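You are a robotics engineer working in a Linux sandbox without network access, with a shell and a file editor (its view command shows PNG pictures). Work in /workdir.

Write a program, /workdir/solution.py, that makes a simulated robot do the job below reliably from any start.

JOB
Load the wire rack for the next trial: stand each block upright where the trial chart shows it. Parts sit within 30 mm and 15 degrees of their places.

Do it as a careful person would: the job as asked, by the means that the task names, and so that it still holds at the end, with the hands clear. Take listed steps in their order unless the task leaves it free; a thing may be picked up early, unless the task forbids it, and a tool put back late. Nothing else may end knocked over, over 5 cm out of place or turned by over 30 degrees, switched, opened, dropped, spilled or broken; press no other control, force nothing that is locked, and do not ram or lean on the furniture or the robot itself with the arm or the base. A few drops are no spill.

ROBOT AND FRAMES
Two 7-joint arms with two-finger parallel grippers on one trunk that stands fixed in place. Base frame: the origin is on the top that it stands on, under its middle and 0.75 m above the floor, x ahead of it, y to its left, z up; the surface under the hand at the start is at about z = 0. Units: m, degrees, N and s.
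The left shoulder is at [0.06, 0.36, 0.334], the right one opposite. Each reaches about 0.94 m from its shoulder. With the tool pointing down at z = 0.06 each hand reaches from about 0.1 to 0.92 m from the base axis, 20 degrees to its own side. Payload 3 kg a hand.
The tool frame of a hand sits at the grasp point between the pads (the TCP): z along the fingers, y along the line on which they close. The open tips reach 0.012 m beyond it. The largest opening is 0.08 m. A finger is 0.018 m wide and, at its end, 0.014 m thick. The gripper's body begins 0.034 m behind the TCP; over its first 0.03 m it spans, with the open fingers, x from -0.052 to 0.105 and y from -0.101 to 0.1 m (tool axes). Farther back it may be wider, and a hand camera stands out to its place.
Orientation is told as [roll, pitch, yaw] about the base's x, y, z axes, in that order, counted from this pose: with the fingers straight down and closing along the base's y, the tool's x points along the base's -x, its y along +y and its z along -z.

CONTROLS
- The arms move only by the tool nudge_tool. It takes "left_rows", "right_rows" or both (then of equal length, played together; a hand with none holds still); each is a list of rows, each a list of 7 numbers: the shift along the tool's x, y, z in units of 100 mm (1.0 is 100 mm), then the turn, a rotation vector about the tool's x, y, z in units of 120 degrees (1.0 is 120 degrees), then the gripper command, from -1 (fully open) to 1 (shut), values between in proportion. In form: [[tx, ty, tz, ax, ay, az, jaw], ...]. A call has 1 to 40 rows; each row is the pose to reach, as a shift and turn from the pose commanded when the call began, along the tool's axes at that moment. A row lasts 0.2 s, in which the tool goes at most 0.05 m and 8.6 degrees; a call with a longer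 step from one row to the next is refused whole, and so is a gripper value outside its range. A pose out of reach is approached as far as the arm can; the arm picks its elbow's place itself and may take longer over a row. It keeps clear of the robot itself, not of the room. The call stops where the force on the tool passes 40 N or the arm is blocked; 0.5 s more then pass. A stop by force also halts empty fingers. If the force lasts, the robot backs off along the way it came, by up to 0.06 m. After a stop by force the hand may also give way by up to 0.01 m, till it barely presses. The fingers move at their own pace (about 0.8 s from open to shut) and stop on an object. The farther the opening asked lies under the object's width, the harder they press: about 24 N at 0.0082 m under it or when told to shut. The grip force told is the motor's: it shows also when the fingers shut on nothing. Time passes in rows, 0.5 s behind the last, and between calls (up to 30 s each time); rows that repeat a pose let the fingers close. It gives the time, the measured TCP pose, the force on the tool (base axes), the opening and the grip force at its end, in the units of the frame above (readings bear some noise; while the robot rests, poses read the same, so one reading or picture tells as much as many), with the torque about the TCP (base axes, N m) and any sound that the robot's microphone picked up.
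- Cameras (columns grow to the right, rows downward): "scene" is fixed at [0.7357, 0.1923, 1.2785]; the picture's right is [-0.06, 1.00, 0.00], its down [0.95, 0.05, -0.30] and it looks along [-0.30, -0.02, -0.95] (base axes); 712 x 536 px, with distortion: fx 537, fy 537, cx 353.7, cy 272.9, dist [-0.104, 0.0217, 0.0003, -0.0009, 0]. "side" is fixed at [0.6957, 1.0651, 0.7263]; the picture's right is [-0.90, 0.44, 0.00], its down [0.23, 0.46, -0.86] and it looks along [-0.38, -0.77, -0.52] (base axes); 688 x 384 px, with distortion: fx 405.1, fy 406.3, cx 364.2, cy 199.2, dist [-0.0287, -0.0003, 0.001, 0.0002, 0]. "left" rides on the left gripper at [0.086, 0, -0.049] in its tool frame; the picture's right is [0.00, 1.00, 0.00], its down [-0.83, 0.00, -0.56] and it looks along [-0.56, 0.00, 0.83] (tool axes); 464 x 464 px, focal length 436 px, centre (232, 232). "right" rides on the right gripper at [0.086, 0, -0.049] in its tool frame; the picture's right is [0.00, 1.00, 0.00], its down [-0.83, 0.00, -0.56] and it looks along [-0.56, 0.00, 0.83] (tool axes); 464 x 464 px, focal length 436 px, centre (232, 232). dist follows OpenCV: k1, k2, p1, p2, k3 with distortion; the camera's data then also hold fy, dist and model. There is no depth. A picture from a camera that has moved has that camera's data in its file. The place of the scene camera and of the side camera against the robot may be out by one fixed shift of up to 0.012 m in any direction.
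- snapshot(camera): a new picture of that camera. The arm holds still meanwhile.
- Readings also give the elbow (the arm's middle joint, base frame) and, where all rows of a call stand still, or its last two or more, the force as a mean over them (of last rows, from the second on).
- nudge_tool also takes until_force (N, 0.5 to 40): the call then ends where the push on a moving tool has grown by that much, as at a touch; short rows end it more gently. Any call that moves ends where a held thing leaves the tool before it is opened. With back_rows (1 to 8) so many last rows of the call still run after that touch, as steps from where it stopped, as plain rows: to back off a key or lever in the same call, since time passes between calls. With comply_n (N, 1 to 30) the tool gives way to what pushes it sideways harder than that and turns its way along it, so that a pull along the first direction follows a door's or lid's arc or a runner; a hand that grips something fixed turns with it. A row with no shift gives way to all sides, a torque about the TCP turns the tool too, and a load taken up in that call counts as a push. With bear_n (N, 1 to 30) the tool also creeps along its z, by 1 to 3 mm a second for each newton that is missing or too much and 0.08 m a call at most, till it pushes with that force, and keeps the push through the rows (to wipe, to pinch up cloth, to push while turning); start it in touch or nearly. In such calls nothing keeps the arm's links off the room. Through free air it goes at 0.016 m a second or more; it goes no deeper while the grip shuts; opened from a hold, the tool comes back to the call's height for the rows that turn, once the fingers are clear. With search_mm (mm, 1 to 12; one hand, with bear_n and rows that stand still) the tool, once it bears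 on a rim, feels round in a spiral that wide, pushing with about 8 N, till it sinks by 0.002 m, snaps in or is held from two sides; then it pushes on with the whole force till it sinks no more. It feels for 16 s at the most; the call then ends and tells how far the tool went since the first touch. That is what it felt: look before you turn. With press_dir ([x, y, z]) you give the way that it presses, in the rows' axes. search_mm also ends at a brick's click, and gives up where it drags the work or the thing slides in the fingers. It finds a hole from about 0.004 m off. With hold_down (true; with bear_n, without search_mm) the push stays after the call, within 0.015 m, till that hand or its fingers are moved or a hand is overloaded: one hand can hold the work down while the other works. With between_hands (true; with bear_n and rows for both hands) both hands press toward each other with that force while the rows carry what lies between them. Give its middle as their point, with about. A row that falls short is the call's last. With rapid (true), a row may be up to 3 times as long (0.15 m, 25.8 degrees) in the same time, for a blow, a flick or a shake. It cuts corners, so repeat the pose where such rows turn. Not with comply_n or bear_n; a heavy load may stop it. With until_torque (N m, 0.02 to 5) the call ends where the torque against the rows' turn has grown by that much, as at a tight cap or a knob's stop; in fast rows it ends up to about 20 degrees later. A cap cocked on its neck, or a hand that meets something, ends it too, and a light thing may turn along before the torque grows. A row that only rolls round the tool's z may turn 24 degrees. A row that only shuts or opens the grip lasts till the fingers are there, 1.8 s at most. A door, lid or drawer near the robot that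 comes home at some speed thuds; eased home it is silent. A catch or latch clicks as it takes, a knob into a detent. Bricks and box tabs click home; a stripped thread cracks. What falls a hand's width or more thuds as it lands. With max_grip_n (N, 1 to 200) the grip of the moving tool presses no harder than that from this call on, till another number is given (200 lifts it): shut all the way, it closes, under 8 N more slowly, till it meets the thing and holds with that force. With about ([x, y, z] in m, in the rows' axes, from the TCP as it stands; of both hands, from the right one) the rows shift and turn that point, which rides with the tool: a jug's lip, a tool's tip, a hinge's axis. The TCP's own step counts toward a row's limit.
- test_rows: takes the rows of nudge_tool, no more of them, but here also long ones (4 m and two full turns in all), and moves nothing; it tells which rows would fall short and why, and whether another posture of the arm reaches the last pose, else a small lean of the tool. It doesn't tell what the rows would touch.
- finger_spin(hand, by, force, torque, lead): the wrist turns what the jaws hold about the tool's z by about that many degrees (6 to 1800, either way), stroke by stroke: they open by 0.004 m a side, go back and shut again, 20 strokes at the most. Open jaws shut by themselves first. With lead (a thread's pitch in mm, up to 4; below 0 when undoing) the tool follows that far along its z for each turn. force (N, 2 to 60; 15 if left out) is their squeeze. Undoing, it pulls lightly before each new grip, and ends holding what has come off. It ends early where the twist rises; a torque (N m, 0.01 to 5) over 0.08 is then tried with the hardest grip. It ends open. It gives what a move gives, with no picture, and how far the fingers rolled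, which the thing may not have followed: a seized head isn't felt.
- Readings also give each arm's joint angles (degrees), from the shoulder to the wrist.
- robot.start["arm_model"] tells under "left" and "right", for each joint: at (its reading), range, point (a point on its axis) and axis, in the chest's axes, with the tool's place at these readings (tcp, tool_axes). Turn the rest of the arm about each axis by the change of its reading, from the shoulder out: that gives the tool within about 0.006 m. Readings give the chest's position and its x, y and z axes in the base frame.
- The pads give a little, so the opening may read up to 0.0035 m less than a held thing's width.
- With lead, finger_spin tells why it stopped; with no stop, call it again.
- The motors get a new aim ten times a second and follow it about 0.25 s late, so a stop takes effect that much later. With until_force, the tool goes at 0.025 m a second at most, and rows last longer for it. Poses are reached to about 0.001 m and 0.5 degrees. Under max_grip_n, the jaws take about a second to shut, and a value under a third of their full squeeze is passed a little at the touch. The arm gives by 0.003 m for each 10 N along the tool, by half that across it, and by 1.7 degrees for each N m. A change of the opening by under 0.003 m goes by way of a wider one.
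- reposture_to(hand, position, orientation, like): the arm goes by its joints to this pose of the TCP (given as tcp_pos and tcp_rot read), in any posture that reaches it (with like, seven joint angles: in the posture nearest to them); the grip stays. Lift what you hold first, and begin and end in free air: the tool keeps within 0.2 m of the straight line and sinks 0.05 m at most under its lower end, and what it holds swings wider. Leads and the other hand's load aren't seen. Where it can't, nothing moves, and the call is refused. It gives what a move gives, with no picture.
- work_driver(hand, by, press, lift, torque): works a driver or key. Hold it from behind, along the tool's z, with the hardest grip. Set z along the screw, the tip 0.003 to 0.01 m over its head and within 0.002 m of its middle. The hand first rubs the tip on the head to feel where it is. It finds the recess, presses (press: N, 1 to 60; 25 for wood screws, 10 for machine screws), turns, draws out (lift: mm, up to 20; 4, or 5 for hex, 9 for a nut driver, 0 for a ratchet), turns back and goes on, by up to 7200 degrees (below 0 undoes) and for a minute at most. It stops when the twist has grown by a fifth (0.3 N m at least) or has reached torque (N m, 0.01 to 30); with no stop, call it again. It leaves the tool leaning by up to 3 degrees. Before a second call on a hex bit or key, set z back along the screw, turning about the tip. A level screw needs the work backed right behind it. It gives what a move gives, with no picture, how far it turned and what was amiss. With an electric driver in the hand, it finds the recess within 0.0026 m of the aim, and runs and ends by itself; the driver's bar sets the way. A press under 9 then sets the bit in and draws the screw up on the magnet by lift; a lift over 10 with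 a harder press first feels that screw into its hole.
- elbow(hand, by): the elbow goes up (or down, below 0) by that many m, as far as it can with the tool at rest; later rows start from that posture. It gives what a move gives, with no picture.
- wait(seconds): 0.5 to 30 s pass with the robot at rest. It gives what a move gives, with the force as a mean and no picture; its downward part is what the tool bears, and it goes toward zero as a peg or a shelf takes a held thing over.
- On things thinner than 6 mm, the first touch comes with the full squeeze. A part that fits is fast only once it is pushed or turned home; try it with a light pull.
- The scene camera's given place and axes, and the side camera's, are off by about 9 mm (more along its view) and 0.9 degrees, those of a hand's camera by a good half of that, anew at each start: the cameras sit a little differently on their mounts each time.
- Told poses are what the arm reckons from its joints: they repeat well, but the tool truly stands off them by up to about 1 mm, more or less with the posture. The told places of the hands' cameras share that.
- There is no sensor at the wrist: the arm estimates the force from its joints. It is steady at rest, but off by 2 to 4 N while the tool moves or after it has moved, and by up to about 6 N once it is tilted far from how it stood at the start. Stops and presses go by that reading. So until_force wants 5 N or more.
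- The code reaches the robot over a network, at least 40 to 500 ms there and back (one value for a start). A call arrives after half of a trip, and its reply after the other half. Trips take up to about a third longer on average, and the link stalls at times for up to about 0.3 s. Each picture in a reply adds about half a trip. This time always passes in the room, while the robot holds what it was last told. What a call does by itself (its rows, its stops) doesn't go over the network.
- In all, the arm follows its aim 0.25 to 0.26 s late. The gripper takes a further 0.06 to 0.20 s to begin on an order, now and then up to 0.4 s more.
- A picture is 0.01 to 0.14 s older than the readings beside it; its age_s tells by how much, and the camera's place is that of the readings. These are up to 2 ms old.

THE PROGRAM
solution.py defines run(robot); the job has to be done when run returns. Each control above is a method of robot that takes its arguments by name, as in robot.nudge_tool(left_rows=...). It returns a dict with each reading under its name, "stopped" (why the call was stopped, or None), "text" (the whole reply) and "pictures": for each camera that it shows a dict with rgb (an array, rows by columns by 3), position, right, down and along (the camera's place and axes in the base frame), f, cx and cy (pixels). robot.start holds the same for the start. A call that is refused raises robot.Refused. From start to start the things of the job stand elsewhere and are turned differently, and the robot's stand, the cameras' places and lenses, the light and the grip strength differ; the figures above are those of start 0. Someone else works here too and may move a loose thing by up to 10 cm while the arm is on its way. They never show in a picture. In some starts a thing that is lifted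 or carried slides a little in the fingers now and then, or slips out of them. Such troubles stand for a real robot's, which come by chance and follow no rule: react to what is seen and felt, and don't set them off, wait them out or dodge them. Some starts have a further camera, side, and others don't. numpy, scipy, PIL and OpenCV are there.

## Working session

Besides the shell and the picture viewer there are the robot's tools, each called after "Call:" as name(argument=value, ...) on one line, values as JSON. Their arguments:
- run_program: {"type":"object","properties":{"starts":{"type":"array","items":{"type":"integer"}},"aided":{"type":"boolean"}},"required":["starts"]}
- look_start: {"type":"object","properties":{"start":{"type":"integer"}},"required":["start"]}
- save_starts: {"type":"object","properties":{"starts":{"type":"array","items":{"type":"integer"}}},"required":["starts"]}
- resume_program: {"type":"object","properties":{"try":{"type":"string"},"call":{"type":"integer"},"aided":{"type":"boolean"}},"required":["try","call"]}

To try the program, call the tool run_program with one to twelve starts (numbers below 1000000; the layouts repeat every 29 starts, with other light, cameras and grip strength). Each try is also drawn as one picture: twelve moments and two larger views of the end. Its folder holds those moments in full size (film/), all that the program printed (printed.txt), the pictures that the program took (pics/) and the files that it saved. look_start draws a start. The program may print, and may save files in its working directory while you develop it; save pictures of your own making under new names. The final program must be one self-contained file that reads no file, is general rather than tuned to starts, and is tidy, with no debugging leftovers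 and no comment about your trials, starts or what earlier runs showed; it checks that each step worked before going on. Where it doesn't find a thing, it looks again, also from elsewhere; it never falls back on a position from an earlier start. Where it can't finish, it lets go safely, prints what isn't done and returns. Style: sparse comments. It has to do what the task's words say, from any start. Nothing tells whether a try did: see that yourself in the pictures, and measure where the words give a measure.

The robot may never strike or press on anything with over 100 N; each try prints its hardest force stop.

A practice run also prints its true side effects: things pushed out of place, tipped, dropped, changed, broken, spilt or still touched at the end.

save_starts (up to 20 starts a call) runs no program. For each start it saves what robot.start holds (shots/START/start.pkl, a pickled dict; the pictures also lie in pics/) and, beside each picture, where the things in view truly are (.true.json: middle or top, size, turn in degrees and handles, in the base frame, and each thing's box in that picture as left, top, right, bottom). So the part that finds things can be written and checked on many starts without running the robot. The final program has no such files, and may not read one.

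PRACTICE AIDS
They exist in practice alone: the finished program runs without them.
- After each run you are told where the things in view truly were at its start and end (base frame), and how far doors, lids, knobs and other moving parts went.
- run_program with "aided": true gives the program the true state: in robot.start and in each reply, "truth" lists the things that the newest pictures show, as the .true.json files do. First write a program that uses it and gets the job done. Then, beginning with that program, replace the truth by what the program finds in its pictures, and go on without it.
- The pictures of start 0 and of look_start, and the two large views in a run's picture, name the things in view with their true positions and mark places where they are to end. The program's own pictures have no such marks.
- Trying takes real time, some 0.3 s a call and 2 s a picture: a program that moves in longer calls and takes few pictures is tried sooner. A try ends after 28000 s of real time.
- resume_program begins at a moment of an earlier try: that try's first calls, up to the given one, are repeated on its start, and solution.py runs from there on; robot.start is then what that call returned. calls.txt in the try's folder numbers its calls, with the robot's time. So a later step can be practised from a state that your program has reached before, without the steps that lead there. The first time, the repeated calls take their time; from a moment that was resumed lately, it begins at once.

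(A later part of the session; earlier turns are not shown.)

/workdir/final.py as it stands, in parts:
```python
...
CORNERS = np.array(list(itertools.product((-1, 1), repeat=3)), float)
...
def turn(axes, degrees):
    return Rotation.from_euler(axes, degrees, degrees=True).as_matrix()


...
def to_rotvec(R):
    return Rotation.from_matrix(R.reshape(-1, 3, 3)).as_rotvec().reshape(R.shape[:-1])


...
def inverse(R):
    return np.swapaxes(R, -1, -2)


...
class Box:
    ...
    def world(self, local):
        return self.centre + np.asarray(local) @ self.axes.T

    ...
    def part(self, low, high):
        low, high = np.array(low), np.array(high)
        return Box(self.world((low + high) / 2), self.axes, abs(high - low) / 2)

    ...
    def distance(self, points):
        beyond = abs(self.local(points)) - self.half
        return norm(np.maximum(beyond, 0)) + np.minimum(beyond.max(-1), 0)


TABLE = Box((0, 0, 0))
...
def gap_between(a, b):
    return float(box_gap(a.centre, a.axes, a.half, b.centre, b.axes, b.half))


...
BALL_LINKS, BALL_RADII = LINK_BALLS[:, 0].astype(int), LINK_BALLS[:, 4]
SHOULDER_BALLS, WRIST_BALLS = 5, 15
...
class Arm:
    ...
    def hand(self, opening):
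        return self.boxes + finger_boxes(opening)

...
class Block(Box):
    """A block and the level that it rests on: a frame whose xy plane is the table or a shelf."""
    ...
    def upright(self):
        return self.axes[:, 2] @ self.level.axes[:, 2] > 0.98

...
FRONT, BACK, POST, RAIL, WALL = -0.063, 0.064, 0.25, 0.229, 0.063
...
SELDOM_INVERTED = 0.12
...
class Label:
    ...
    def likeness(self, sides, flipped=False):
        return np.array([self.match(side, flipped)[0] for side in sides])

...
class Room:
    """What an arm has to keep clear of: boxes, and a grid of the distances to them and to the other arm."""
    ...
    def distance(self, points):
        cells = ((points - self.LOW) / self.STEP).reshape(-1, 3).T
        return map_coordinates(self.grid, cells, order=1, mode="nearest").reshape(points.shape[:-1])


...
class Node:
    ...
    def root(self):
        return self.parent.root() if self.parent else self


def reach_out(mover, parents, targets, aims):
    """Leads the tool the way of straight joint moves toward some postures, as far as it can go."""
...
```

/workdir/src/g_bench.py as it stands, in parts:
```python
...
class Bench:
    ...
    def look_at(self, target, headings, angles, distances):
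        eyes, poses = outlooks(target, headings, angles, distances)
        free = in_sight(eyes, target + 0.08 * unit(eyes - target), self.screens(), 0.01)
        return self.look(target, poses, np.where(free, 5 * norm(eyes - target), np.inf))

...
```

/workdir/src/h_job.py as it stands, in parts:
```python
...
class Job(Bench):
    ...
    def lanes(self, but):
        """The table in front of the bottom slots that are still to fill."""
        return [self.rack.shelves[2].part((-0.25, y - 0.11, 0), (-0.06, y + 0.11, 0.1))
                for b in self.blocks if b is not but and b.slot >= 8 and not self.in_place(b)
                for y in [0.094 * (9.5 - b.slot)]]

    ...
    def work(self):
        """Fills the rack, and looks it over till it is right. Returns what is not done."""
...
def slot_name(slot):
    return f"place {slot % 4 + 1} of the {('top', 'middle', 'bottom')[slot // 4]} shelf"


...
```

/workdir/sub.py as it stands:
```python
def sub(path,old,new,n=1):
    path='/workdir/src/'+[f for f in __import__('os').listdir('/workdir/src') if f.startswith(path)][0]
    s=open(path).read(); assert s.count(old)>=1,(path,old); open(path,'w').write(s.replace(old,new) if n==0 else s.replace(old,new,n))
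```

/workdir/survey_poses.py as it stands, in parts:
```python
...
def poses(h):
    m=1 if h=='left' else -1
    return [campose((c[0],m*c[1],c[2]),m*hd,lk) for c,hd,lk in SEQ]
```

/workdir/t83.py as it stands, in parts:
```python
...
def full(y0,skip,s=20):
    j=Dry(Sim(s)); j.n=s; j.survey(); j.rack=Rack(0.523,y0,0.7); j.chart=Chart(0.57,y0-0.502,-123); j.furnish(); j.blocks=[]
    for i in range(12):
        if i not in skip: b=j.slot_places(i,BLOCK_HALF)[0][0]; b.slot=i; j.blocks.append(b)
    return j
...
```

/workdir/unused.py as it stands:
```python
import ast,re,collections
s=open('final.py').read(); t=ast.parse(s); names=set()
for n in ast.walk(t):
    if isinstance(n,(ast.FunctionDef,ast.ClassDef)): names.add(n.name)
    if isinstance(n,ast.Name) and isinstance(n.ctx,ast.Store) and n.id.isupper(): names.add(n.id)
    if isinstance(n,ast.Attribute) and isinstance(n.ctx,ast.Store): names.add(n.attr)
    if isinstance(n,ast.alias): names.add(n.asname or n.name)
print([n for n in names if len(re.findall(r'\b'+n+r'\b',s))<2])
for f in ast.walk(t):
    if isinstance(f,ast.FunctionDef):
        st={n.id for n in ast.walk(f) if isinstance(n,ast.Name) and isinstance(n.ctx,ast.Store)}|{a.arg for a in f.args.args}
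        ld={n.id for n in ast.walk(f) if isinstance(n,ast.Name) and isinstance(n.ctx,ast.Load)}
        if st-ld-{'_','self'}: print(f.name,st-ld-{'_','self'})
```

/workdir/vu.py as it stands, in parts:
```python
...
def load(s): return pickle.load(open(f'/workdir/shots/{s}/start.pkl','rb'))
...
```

```bash
cd /workdir; cat src/f_body.py; awk 'length>120 {print FILENAME":"FNR": "$0}' src/*.py; cat build.py
```

```text
# ---------------------------------------------------------------- driving the robot

class Halted(Exception):
    """A move or a step of the work ended before it was done."""


class Body:
    def __init__(self, robot):
        self.robot, self.state = robot, robot.start
        self.arms = {name: Arm(name, robot.start) for name in SIDES}
        self.mounts = {name: np.zeros(6) for name in SIDES}
        self.jaw, self.firm_gap = dict.fromkeys(SIDES, -1.0), dict.fromkeys(SIDES, OPEN)

    def other(self, arm):
        return self.arms[SIDES[arm.name == "left"]]

    def posture(self, arm):
        return arm.posture(self.state[arm.name + "_joint angles"])

    def pose(self, arm):
        return np.array(self.state[arm.name + "_tcp_pos"]), turn("xyz", self.state[arm.name + "_tcp_rot"]) @ TOOL_DOWN

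    def gap(self, arm):
        return self.state[arm.name + "_finger_gap"]

    def balls(self, arm, hand=True):
        p, R = self.pose(arm)
        balls = list(zip(arm.balls(*arm.frames(self.posture(arm))), BALL_RADII))
        return balls + list(zip(p + arm.hand_balls[:, :3] @ R.T, arm.hand_balls[:, 3])) * hand

    def command(self, control, **arguments):
        try:
            self.state = getattr(self.robot, control)(**arguments)
        except self.robot.Refused as refusal:
            raise Halted(str(refusal)) from refusal

    def move(self, arm, P, R, pace=0.045, **options):
        """Takes the tool through some poses, by at most `pace` metres a row."""
        poses = [self.pose(arm)]
        for p1, R1 in zip(P, R):
            p0, R0 = poses[-1]
            twist = to_rotvec(R0.T @ R1)
            count = int(max(norm(p1 - p0) / pace, norm(twist) / min(0.14, 5 * pace))) + 1
            poses += [(p0 + t * (p1 - p0), R0 @ from_rotvec(t * twist)) for t in np.arange(1, count + 1) / count]
        for first in range(1, len(poses), 38):
            p0, R0 = self.pose(arm)
            rows = [[*((p - p0) @ R0 * 10).tolist(), *(np.degrees(to_rotvec(R0.T @ r)) / 120).tolist(), self.jaw[arm.name]]
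                    for p, r in poses[first:first + 38]]
            self.command("nudge_tool", **{arm.name + "_rows": rows}, **options)
            if self.state["stopped"] or norm(self.pose(arm)[0] - poses[first:first + 38][-1][0]) > 0.006:
                raise Halted(self.state["stopped"] or "the arm fell short")

    def back_out(self, arm, P, R):
        """Follows a path to its outer end, from wherever on it the tool is."""
        for _ in range(3):
            ahead = min(norm(P - self.pose(arm)[0]).argmin() + 1, len(P) - 1)
            with suppress(Halted):
                return self.move(arm, P[ahead:], R[ahead:], 0.02)

    def grip(self, arm, opening):
        jaw = float(1 - 2 * np.clip(opening / OPEN, 0, 1))
        if jaw != self.jaw[arm.name]:
            self.jaw[arm.name] = jaw
            self.command("nudge_tool", **{arm.name + "_rows": [[0, 0, 0, 0, 0, 0, jaw]] * 2})
            self.firm_gap[arm.name] = self.gap(arm)

    def holds(self, arm):
        return self.jaw[arm.name] == 1 and abs(self.gap(arm) - 2 * BLOCK_HALF[0]) < 0.011

    def check_hold(self, arm):
        """Halts if a load is lost or has slid toward its end, which lets the pads close a little more."""
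        if not self.holds(arm):
            raise Halted("it has left the hand")
        if self.gap(arm) < self.firm_gap[arm.name] - 0.00025:
            self.firm_gap[arm.name] = self.gap(arm)
            raise Halted("it has slid in the fingers")

    def swivel(self, arm, q):
        by = float(arm.elbow_height(q) - arm.elbow_height(self.posture(arm)))
        self.command("elbow", hand=arm.name, by=by + 0.004 * float(np.sign(by)))

    def view(self, arm):
        picture = self.robot.snapshot(camera=arm.name)["pictures"][arm.name]
        balls, boxes = [], []
        for a in self.arms.values():
            balls += self.balls(a, hand=False)
            boxes += [b.carried(*self.pose(a)) for b in a.hand(self.gap(a))] + a.column
        return View(arm.name, picture, self.mounts[arm.name], balls, boxes)

    def travel(self, goal, node=None):
        """Brings the tool to the outer end of one of a goal's paths, and returns that path."""
        mover, arm, shortfalls = goal.mover, goal.mover.arm, 0
        for _ in range(24):
            if mover.load:
                self.check_hold(arm)
            q = self.posture(arm)
            if not node or not leads_in(mover, goal, q, node, 0.75):
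                node = route(mover, q, goal) or route(mover, q, goal)
            if not node:
                break
            if not node.parent:
                return goal.P[node.which], goal.R[node.which]
            try:
                if node.swivel:
                    self.swivel(arm, node.parent.q)
                else:
                    self.move(arm, *arm.tool(node.track[-2::-1]))
                node = node.parent
            except Halted:
                node, goal.tree, shortfalls = None, None, shortfalls + 1
                if self.state["stopped"] or shortfalls > 2:
                    raise
        raise Halted("no way found")
src/b_arm.py:89:         return np.concatenate([origins[..., k, None, :] + self.ball_centres[BALL_LINKS == k] @ inverse(axes[..., k, :, :])
src/c_see.py:86:         points, looks = sift.detectAndCompute(view.rgb.mean(-1).astype(np.uint8), (view.robot_depth > 8).astype(np.uint8))
src/c_see.py:90:         sure = [m for m, second in cv2.BFMatcher().knnMatch(looks_a, looks_b, k=2) if m.distance < 0.75 * second.distance]
src/d_rack.py:31:             parts += [shelf.part((FRONT, s * (RAIL - 0.003), WALL - 0.004), (BACK, s * POST, WALL + 0.004)) for s in (-1, 1)]
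src/d_rack.py:52:         return [self.part((-0.222, -0.125, -0.05), (0.168, 0.165, 0.004)), floor.part((-0.222, 0, 0), (0.168, 0.13, 0.13))]
src/d_read.py:98:         return self.likeness(block.sides).max(), self.likeness(block.sides, True).max() - SELDOM_INVERTED * block.upright()
src/e_plan.py:39:             self.hand = np.vstack([self.hand, np.column_stack([np.vstack([centres, load.centre]), [0.027] * 8 + [0.038]])])
src/e_plan.py:51:         own = (apart - BALL_RADII[:SHOULDER_BALLS, None] - np.r_[BALL_RADII[WRIST_BALLS:], self.hand[:, 3]]).min((-1, -2))
src/e_plan.py:312:             (np.array([n.q for n in tree]), np.array([n.cost + 0.4 * n.tries for n in tree])) for tree in (mine, theirs))
src/e_plan.py:318:         new = reach_out(mover, [mine[i] for i in picks], targets, [None if s else theirs[i] for s, i in zip(stray, aims)])
src/e_plan.py:333:         pairs = sorted((pair for pair in pairs if pair[0].root() is start), key=lambda pair: pair[0].cost + pair[1].cost)
src/f_body.py:47:             rows = [[*((p - p0) @ R0 * 10).tolist(), *(np.degrees(to_rotvec(R0.T @ r)) / 120).tolist(), self.jaw[arm.name]]
src/g_bench.py:51:         """Sets up the obstacles that stand still. When wary, it allows for a block anywhere on the table or the rack."""
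src/g_bench.py:138:                 self.look_at(self.rack.world((FRONT, 0.04 * side, z)), self.rack.place[2] - side * np.array([15, 25, 35]),
src/g_bench.py:205:                 spots = spots[Room(self.blocks, base=self.solid).distance(np.c_[spots, np.full(len(spots), 0.08)]) < 0.055]
src/h_job.py:7: SKEW_GRIPS = [(0.026, way * aside, way * twist, price) for aside, twist, price in ((0, 10, 2), (-0.004, 10, 2.5), (0, 20, 3))
src/h_job.py:82:         return [(Block(shelf.world((x, y * across, half[2])), shelf.axes @ turn("z", yaw * np.sign(across)), shelf, half),
src/h_job.py:231:         shifts = [length * level.axes @ turn("z", a)[0] for length in (0.03, 0.06, 0.1, 0.15) for a in range(0, 360, 30)]
src/h_job.py:255:             in_way = {b: b.level is not TABLE or not b.upright() or any(gap_between(b, lane) < 0 for lane in self.lanes(b))
import glob,re
s=''
for f in sorted(glob.glob('/workdir/src/*.py')): s+=open(f).read().rstrip('\n')+'\n\n\n'
s=re.sub(r"    def dev\(self, tag, arm, \*a\):\n        pass\n\n",'',s)
s=re.sub(r" *self\.dev\(.*\n",'',s)
assert 'dev(' not in s
open('/workdir/final.py','w').write(s.rstrip('\n')+'\n')
```

```bash
cd /workdir; cp -r src src_bak5; cat sub.py; cat > ed1.py <<'EOF'
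from sub import sub
sub('b_','''        return np.concatenate([origins[..., k, None, :] + self.ball_centres[BALL_LINKS == k] @ inverse(axes[..., k, :, :])
                               for k in range(6)], -2)''','''        return np.concatenate([self.ball_centres[BALL_LINKS == k] @ inverse(axes[..., k, :, :])
                               + origins[..., k, None, :] for k in range(6)], -2)''')
sub('h_','''SKEW_GRIPS = [(0.026, way * aside, way * twist, price) for aside, twist, price in ((0, 10, 2), (-0.004, 10, 2.5), (0, 20, 3))
              for way in (1, -1)]''','''SKEW_GRIPS = [(0.026, way * aside, way * twist, price)
              for aside, twist, price in ((0, 10, 2), (-0.004, 10, 2.5), (0, 20, 3)) for way in (1, -1)]''')
sub('h_','''        return [(Block(shelf.world((x, y * across, half[2])), shelf.axes @ turn("z", yaw * np.sign(across)), shelf, half),
                 price) for x, y, yaw, price in ways]''','''        return [(Block(shelf.world((x, y * across, half[2])), shelf.axes @ turn("z", yaw * np.sign(across)),
                       shelf, half), price) for x, y, yaw, price in ways]''')
sub('h_','''        shifts = [length * level.axes @ turn("z", a)[0] for length in (0.03, 0.06, 0.1, 0.15) for a in range(0, 360, 30)]''',
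'''        shifts = [length * level.axes @ turn("z", a)[0]
                  for length in (0.03, 0.06, 0.1, 0.15) for a in range(0, 360, 30)]''')
sub('h_','''            in_way = {b: b.level is not TABLE or not b.upright() or any(gap_between(b, lane) < 0 for lane in self.lanes(b))
                      for b in group}''','''            in_way = {b: b.level is not TABLE or not b.upright()
                      or any(gap_between(b, lane) < 0 for lane in self.lanes(b)) for b in group}''')
sub('g_','''"""Sets up the obstacles that stand still. When wary, it allows for a block anywhere on the table or the rack."""''',
'''"""Sets up the obstacles that stand still. When wary, it allows for a block anywhere on table or rack."""''')
sub('g_','''        return [view for side, z in ((1, 0.14), (1, -0.08), (-1, -0.08), (-1, 0.14)) for view in
                self.look_at(self.rack.world((FRONT, 0.04 * side, z)), self.rack.place[2] - side * np.array([15, 25, 35]),
                             (55, 65, 75), (0.38, 0.44))]''','''        return [view for side, z in ((1, 0.14), (1, -0.08), (-1, -0.08), (-1, 0.14))
                for view in self.look_at(self.rack.world((FRONT, 0.04 * side, z)),
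                                         self.rack.place[2] - side * np.array([15, 25, 35]), (55, 65, 75), (0.38, 0.44))]''')
sub('g_','''                spots = spots[Room(self.blocks, base=self.solid).distance(np.c_[spots, np.full(len(spots), 0.08)]) < 0.055]''',
'''                props = Room(self.blocks, base=self.solid)
                spots = spots[props.distance(np.c_[spots, np.full(len(spots), 0.08)]) < 0.055]''')
sub('f_','''            rows = [[*((p - p0) @ R0 * 10).tolist(), *(np.degrees(to_rotvec(R0.T @ r)) / 120).tolist(), self.jaw[arm.name]]
                    for p, r in poses[first:first + 38]]''','''            rows = [np.r_[(p - p0) @ R0 * 10, np.degrees(to_rotvec(R0.T @ r)) / 120, self.jaw[arm.name]].tolist()
                    for p, r in poses[first:first + 38]]''')
EOF
python ed1.py; for f in c_see:84,92 d_rack:26,33 d_rack:49,53 d_read:95,99 e_plan:34,53 e_plan:306,336; do echo "--- $f"; sed -n "${f#*:}p" src/${f%:*}.py; done
```

```text
def sub(path,old,new,n=1):
    path='/workdir/src/'+[f for f in __import__('os').listdir('/workdir/src') if f.startswith(path)][0]
    s=open(path).read(); assert s.count(old)>=1,(path,old); open(path,'w').write(s.replace(old,new) if n==0 else s.replace(old,new,n))
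--- c_see:84,92
    sift, marks, ends = cv2.SIFT_create(500, contrastThreshold=0.02), [], []
    for view in views:
        points, looks = sift.detectAndCompute(view.rgb.mean(-1).astype(np.uint8), (view.robot_depth > 8).astype(np.uint8))
        if len(points) > 2:
            marks.append((view, view.rays(np.array([p.pt for p in points])) @ view.pose()[1], looks))
    for (a, rays_a, looks_a), (b, rays_b, looks_b) in itertools.combinations(marks, 2):
        sure = [m for m, second in cv2.BFMatcher().knnMatch(looks_a, looks_b, k=2) if m.distance < 0.75 * second.distance]
        ends += [(view.origin, view.told_axes, SIDES.index(view.camera), ray) for m in sure if len(sure) > 5
                 for view, ray in ((a, rays_a[m.queryIdx]), (b, rays_b[m.trainIdx]))]
--- d_rack:26,33
        parts = [self.part((-0.065, s * (POST - 0.004), -0.244), (-0.056, s * (POST + 0.004), 0.244)) for s in (-1, 1)]
        for shelf in self.shelves:
            parts += [shelf.part((FRONT - 0.002, -POST, -0.005), (FRONT + 0.002, POST, 0)),
                      shelf.part((FRONT, -RAIL, -0.003), (BACK, RAIL, 0)),
                      shelf.part((BACK - 0.007, -RAIL, 0), (BACK + 0.003, RAIL, WALL + 0.003))]
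            parts += [shelf.part((FRONT, s * (RAIL - 0.003), WALL - 0.004), (BACK, s * POST, WALL + 0.004)) for s in (-1, 1)]
        return parts

--- d_rack:49,53

    def boxes(self):
        floor = Box((*self.centre[:2], 0), turn("z", self.place[2]))
        return [self.part((-0.222, -0.125, -0.05), (0.168, 0.165, 0.004)), floor.part((-0.222, 0, 0), (0.168, 0.13, 0.13))]

--- d_read:95,99

    def both_ways(self, block):
        """The likeness of a block's number, read as it is and upside down."""
        return self.likeness(block.sides).max(), self.likeness(block.sides, True).max() - SELDOM_INVERTED * block.upright()

--- e_plan:34,53
    def __init__(self, arm, room, load=None):
        self.arm, self.room, self.load = arm, room, load
        self.hand = arm.hand_balls
        if load is not None:
            centres = load.world(CORNERS * (0.011, 0.011, 0.033))
            self.hand = np.vstack([self.hand, np.column_stack([np.vstack([centres, load.centre]), [0.027] * 8 + [0.038]])])

    def ease(self, q, with_hand=True):
        """How much room each posture has, in units of the least that is needed."""
        origins, axes = self.arm.frames(q)
        links = self.arm.balls(origins, axes)
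        hand = origins[..., 7, None, :] + self.hand[:, :3] @ inverse(axes[..., 7, :, :])
        spare = (self.room.distance(links[..., 3:, :]) - BALL_RADII[3:]).min(-1)
        if with_hand:
            spare = np.minimum(spare, (self.room.distance(hand) - self.hand[:, 3]).min(-1))
        near, far = links[..., :SHOULDER_BALLS, :], np.concatenate([links[..., WRIST_BALLS:, :], hand], -2)
        apart = np.sqrt(abs(dot(near, near)[..., None] + dot(far, far)[..., None, :] - 2 * near @ inverse(far)))
        own = (apart - BALL_RADII[:SHOULDER_BALLS, None] - np.r_[BALL_RADII[WRIST_BALLS:], self.hand[:, 3]]).min((-1, -2))
        return np.minimum(np.minimum(spare / 0.011, own / 0.015), self.arm.slack(q) / np.radians(6))

--- e_plan:306,336
    start.aim = min((goal.tree[i] for i in here), key=lambda n: norm(n.q - q), default=None)
    ahead = [start]
    for lap in range(laps):
        forward = lap % 2 == 0
        mine, theirs = (ahead, goal.tree) if forward else (goal.tree, ahead)
        (own, own_costs), (other, other_costs) = (
            (np.array([n.q for n in tree]), np.array([n.cost + 0.4 * n.tries for n in tree])) for tree in (mine, theirs))
        to_go = np.concatenate([(2.5 * cdist(part, other) + other_costs).min(1) for part in np.array_split(own, 8)])
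        picks = draw_by(np.tile(own_costs + to_go, (width, 1)), 0.6 + 0.03 * lap)
        aims = draw_by(2.5 * cdist(own[picks], other) + other_costs, 0.5 + 0.02 * lap)
        stray = RANDOM.random(width) < 0.5
        targets = np.where(stray[:, None], detours(mover, own[picks], other[aims], 0.45 + 0.02 * lap), other[aims])
        new = reach_out(mover, [mine[i] for i in picks], targets, [None if s else theirs[i] for s, i in zip(stray, aims)])
        for i in set(picks):
            mine[i].tries += 1
        met = [n for n in new + [start] * (lap == 0) if n.aim]
        closest = sorted(met, key=lambda n: n.cost + n.aim.cost + norm(n.q - n.aim.q))[:10]
        swings = swivel(mover, [n for n in closest + [mine[i] for i in set(picks[:4])] if not n.swivel] or [mine[0]])
        met += [n for swing in swings for n in swing if n.aim]
        mine += new + [n for swing in swings for n in swing[3::5]]
        pairs = [(n, n.aim) if forward else (n.aim, n) for n in met if abs(n.q - n.aim.q).max() < ON_TRACK]
        ends = [n for n in met if forward and not n.aim.parent]
        if ends:
            which, there = np.array([n.aim.which for n in ends]), np.array([n.q for n in ends])
            ease = mover.ease_along(there, goal.P[which, ::-1], goal.R[which, ::-1])[0]
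            efforts = goal.price(there, which, ease)
            pairs += [(n, Node(n.q, cost=c, which=k)) for n, c, k, e in zip(ends, efforts, which, ease) if e >= 1.05]
        pairs = sorted((pair for pair in pairs if pair[0].root() is start), key=lambda pair: pair[0].cost + pair[1].cost)
        for node, chain in pairs[:6]:
            if node.cost + chain.cost < best_cost and leads_in(mover, goal, node.q, chain, 1):
                best, best_cost = (node, chain), node.cost + chain.cost
```

```bash
cd /workdir; cat > ed2.py <<'EOF'
from sub import sub
sub('c_','''        points, looks = sift.detectAndCompute(view.rgb.mean(-1).astype(np.uint8), (view.robot_depth > 8).astype(np.uint8))''',
'''        grey, clear_of_robot = view.rgb.mean(-1).astype(np.uint8), (view.robot_depth > 8).astype(np.uint8)
        points, looks = sift.detectAndCompute(grey, clear_of_robot)''')
sub('c_','''        sure = [m for m, second in cv2.BFMatcher().knnMatch(looks_a, looks_b, k=2) if m.distance < 0.75 * second.distance]''',
'''        matches = cv2.BFMatcher().knnMatch(looks_a, looks_b, k=2)
        sure = [m for m, second in matches if m.distance < 0.75 * second.distance]''')
sub('d_rack','''            parts += [shelf.part((FRONT, s * (RAIL - 0.003), WALL - 0.004), (BACK, s * POST, WALL + 0.004)) for s in (-1, 1)]''',
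'''            parts += [shelf.part((FRONT, s * (RAIL - 0.003), WALL - 0.004), (BACK, s * POST, WALL + 0.004))
                      for s in (-1, 1)]''')
sub('d_rack','''        return [self.part((-0.222, -0.125, -0.05), (0.168, 0.165, 0.004)), floor.part((-0.222, 0, 0), (0.168, 0.13, 0.13))]''',
'''        return [self.part((-0.222, -0.125, -0.05), (0.168, 0.165, 0.004)),
                floor.part((-0.222, 0, 0), (0.168, 0.13, 0.13))]''')
sub('d_read','''        return self.likeness(block.sides).max(), self.likeness(block.sides, True).max() - SELDOM_INVERTED * block.upright()''',
'''        return (self.likeness(block.sides).max(),
                self.likeness(block.sides, True).max() - SELDOM_INVERTED * block.upright())''')
sub('e_','''            centres = load.world(CORNERS * (0.011, 0.011, 0.033))
            self.hand = np.vstack([self.hand, np.column_stack([np.vstack([centres, load.centre]), [0.027] * 8 + [0.038]])])''',
'''            centres = np.vstack([load.world(CORNERS * (0.011, 0.011, 0.033)), load.centre])
            self.hand = np.vstack([self.hand, np.column_stack([centres, [0.027] * 8 + [0.038]])])''')
sub('e_','''        own = (apart - BALL_RADII[:SHOULDER_BALLS, None] - np.r_[BALL_RADII[WRIST_BALLS:], self.hand[:, 3]]).min((-1, -2))''',
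'''        far_radii = np.r_[BALL_RADII[WRIST_BALLS:], self.hand[:, 3]]
        own = (apart - BALL_RADII[:SHOULDER_BALLS, None] - far_radii).min((-1, -2))''')
sub('e_','''        (own, own_costs), (other, other_costs) = (
            (np.array([n.q for n in tree]), np.array([n.cost + 0.4 * n.tries for n in tree])) for tree in (mine, theirs))''',
'''        own, other = (np.array([n.q for n in tree]) for tree in (mine, theirs))
        own_costs, other_costs = (np.array([n.cost + 0.4 * n.tries for n in tree]) for tree in (mine, theirs))''')
sub('e_','''        new = reach_out(mover, [mine[i] for i in picks], targets, [None if s else theirs[i] for s, i in zip(stray, aims)])''',
'''        new = reach_out(mover, [mine[i] for i in picks], targets,
                        [None if s else theirs[i] for s, i in zip(stray, aims)])''')
sub('e_','''        pairs = sorted((pair for pair in pairs if pair[0].root() is start), key=lambda pair: pair[0].cost + pair[1].cost)''',
'''        pairs = sorted((p for p in pairs if p[0].root() is start), key=lambda p: p[0].cost + p[1].cost)''')
sub('g_','''                                         self.rack.place[2] - side * np.array([15, 25, 35]), (55, 65, 75), (0.38, 0.44))]''',
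'''                                         self.rack.place[2] - side * np.array([15, 25, 35]),
                                         (55, 65, 75), (0.38, 0.44))]''')
sub('h_','''    undone = job.work()
''','''    try:
        undone = job.work()
    except Halted as trouble:
        undone = [f"the work was broken off ({trouble})"] + [slot_name(slot) for slot in sorted(job.open_slots())]
''') if False else None
EOF
python ed2.py; awk 'length>120 {print FILENAME":"FNR": "$0}' src/*.py; python build.py; python unused.py; export OMP_NUM_THREADS=1; (time timeout 550 python sim.py 3) 2>&1 | tail -25
```

```text
['__bool__']
3 0.0 12 12 cpu 120 t 627 7l57! 0l0 3l25 4r57 8r53 11r57 10r53 6r57 1l25* 9l53 1r25 5l61 2l25* 2l0 R []

real	2m0.975s
user	1m54.018s
sys	0m6.851s
```

```bash
cd /workdir; cp final.py solution.py; cp -r src src_bak6; python -c "import ast;ast.parse(open('solution.py').read())"
```

```text
(no output)
```

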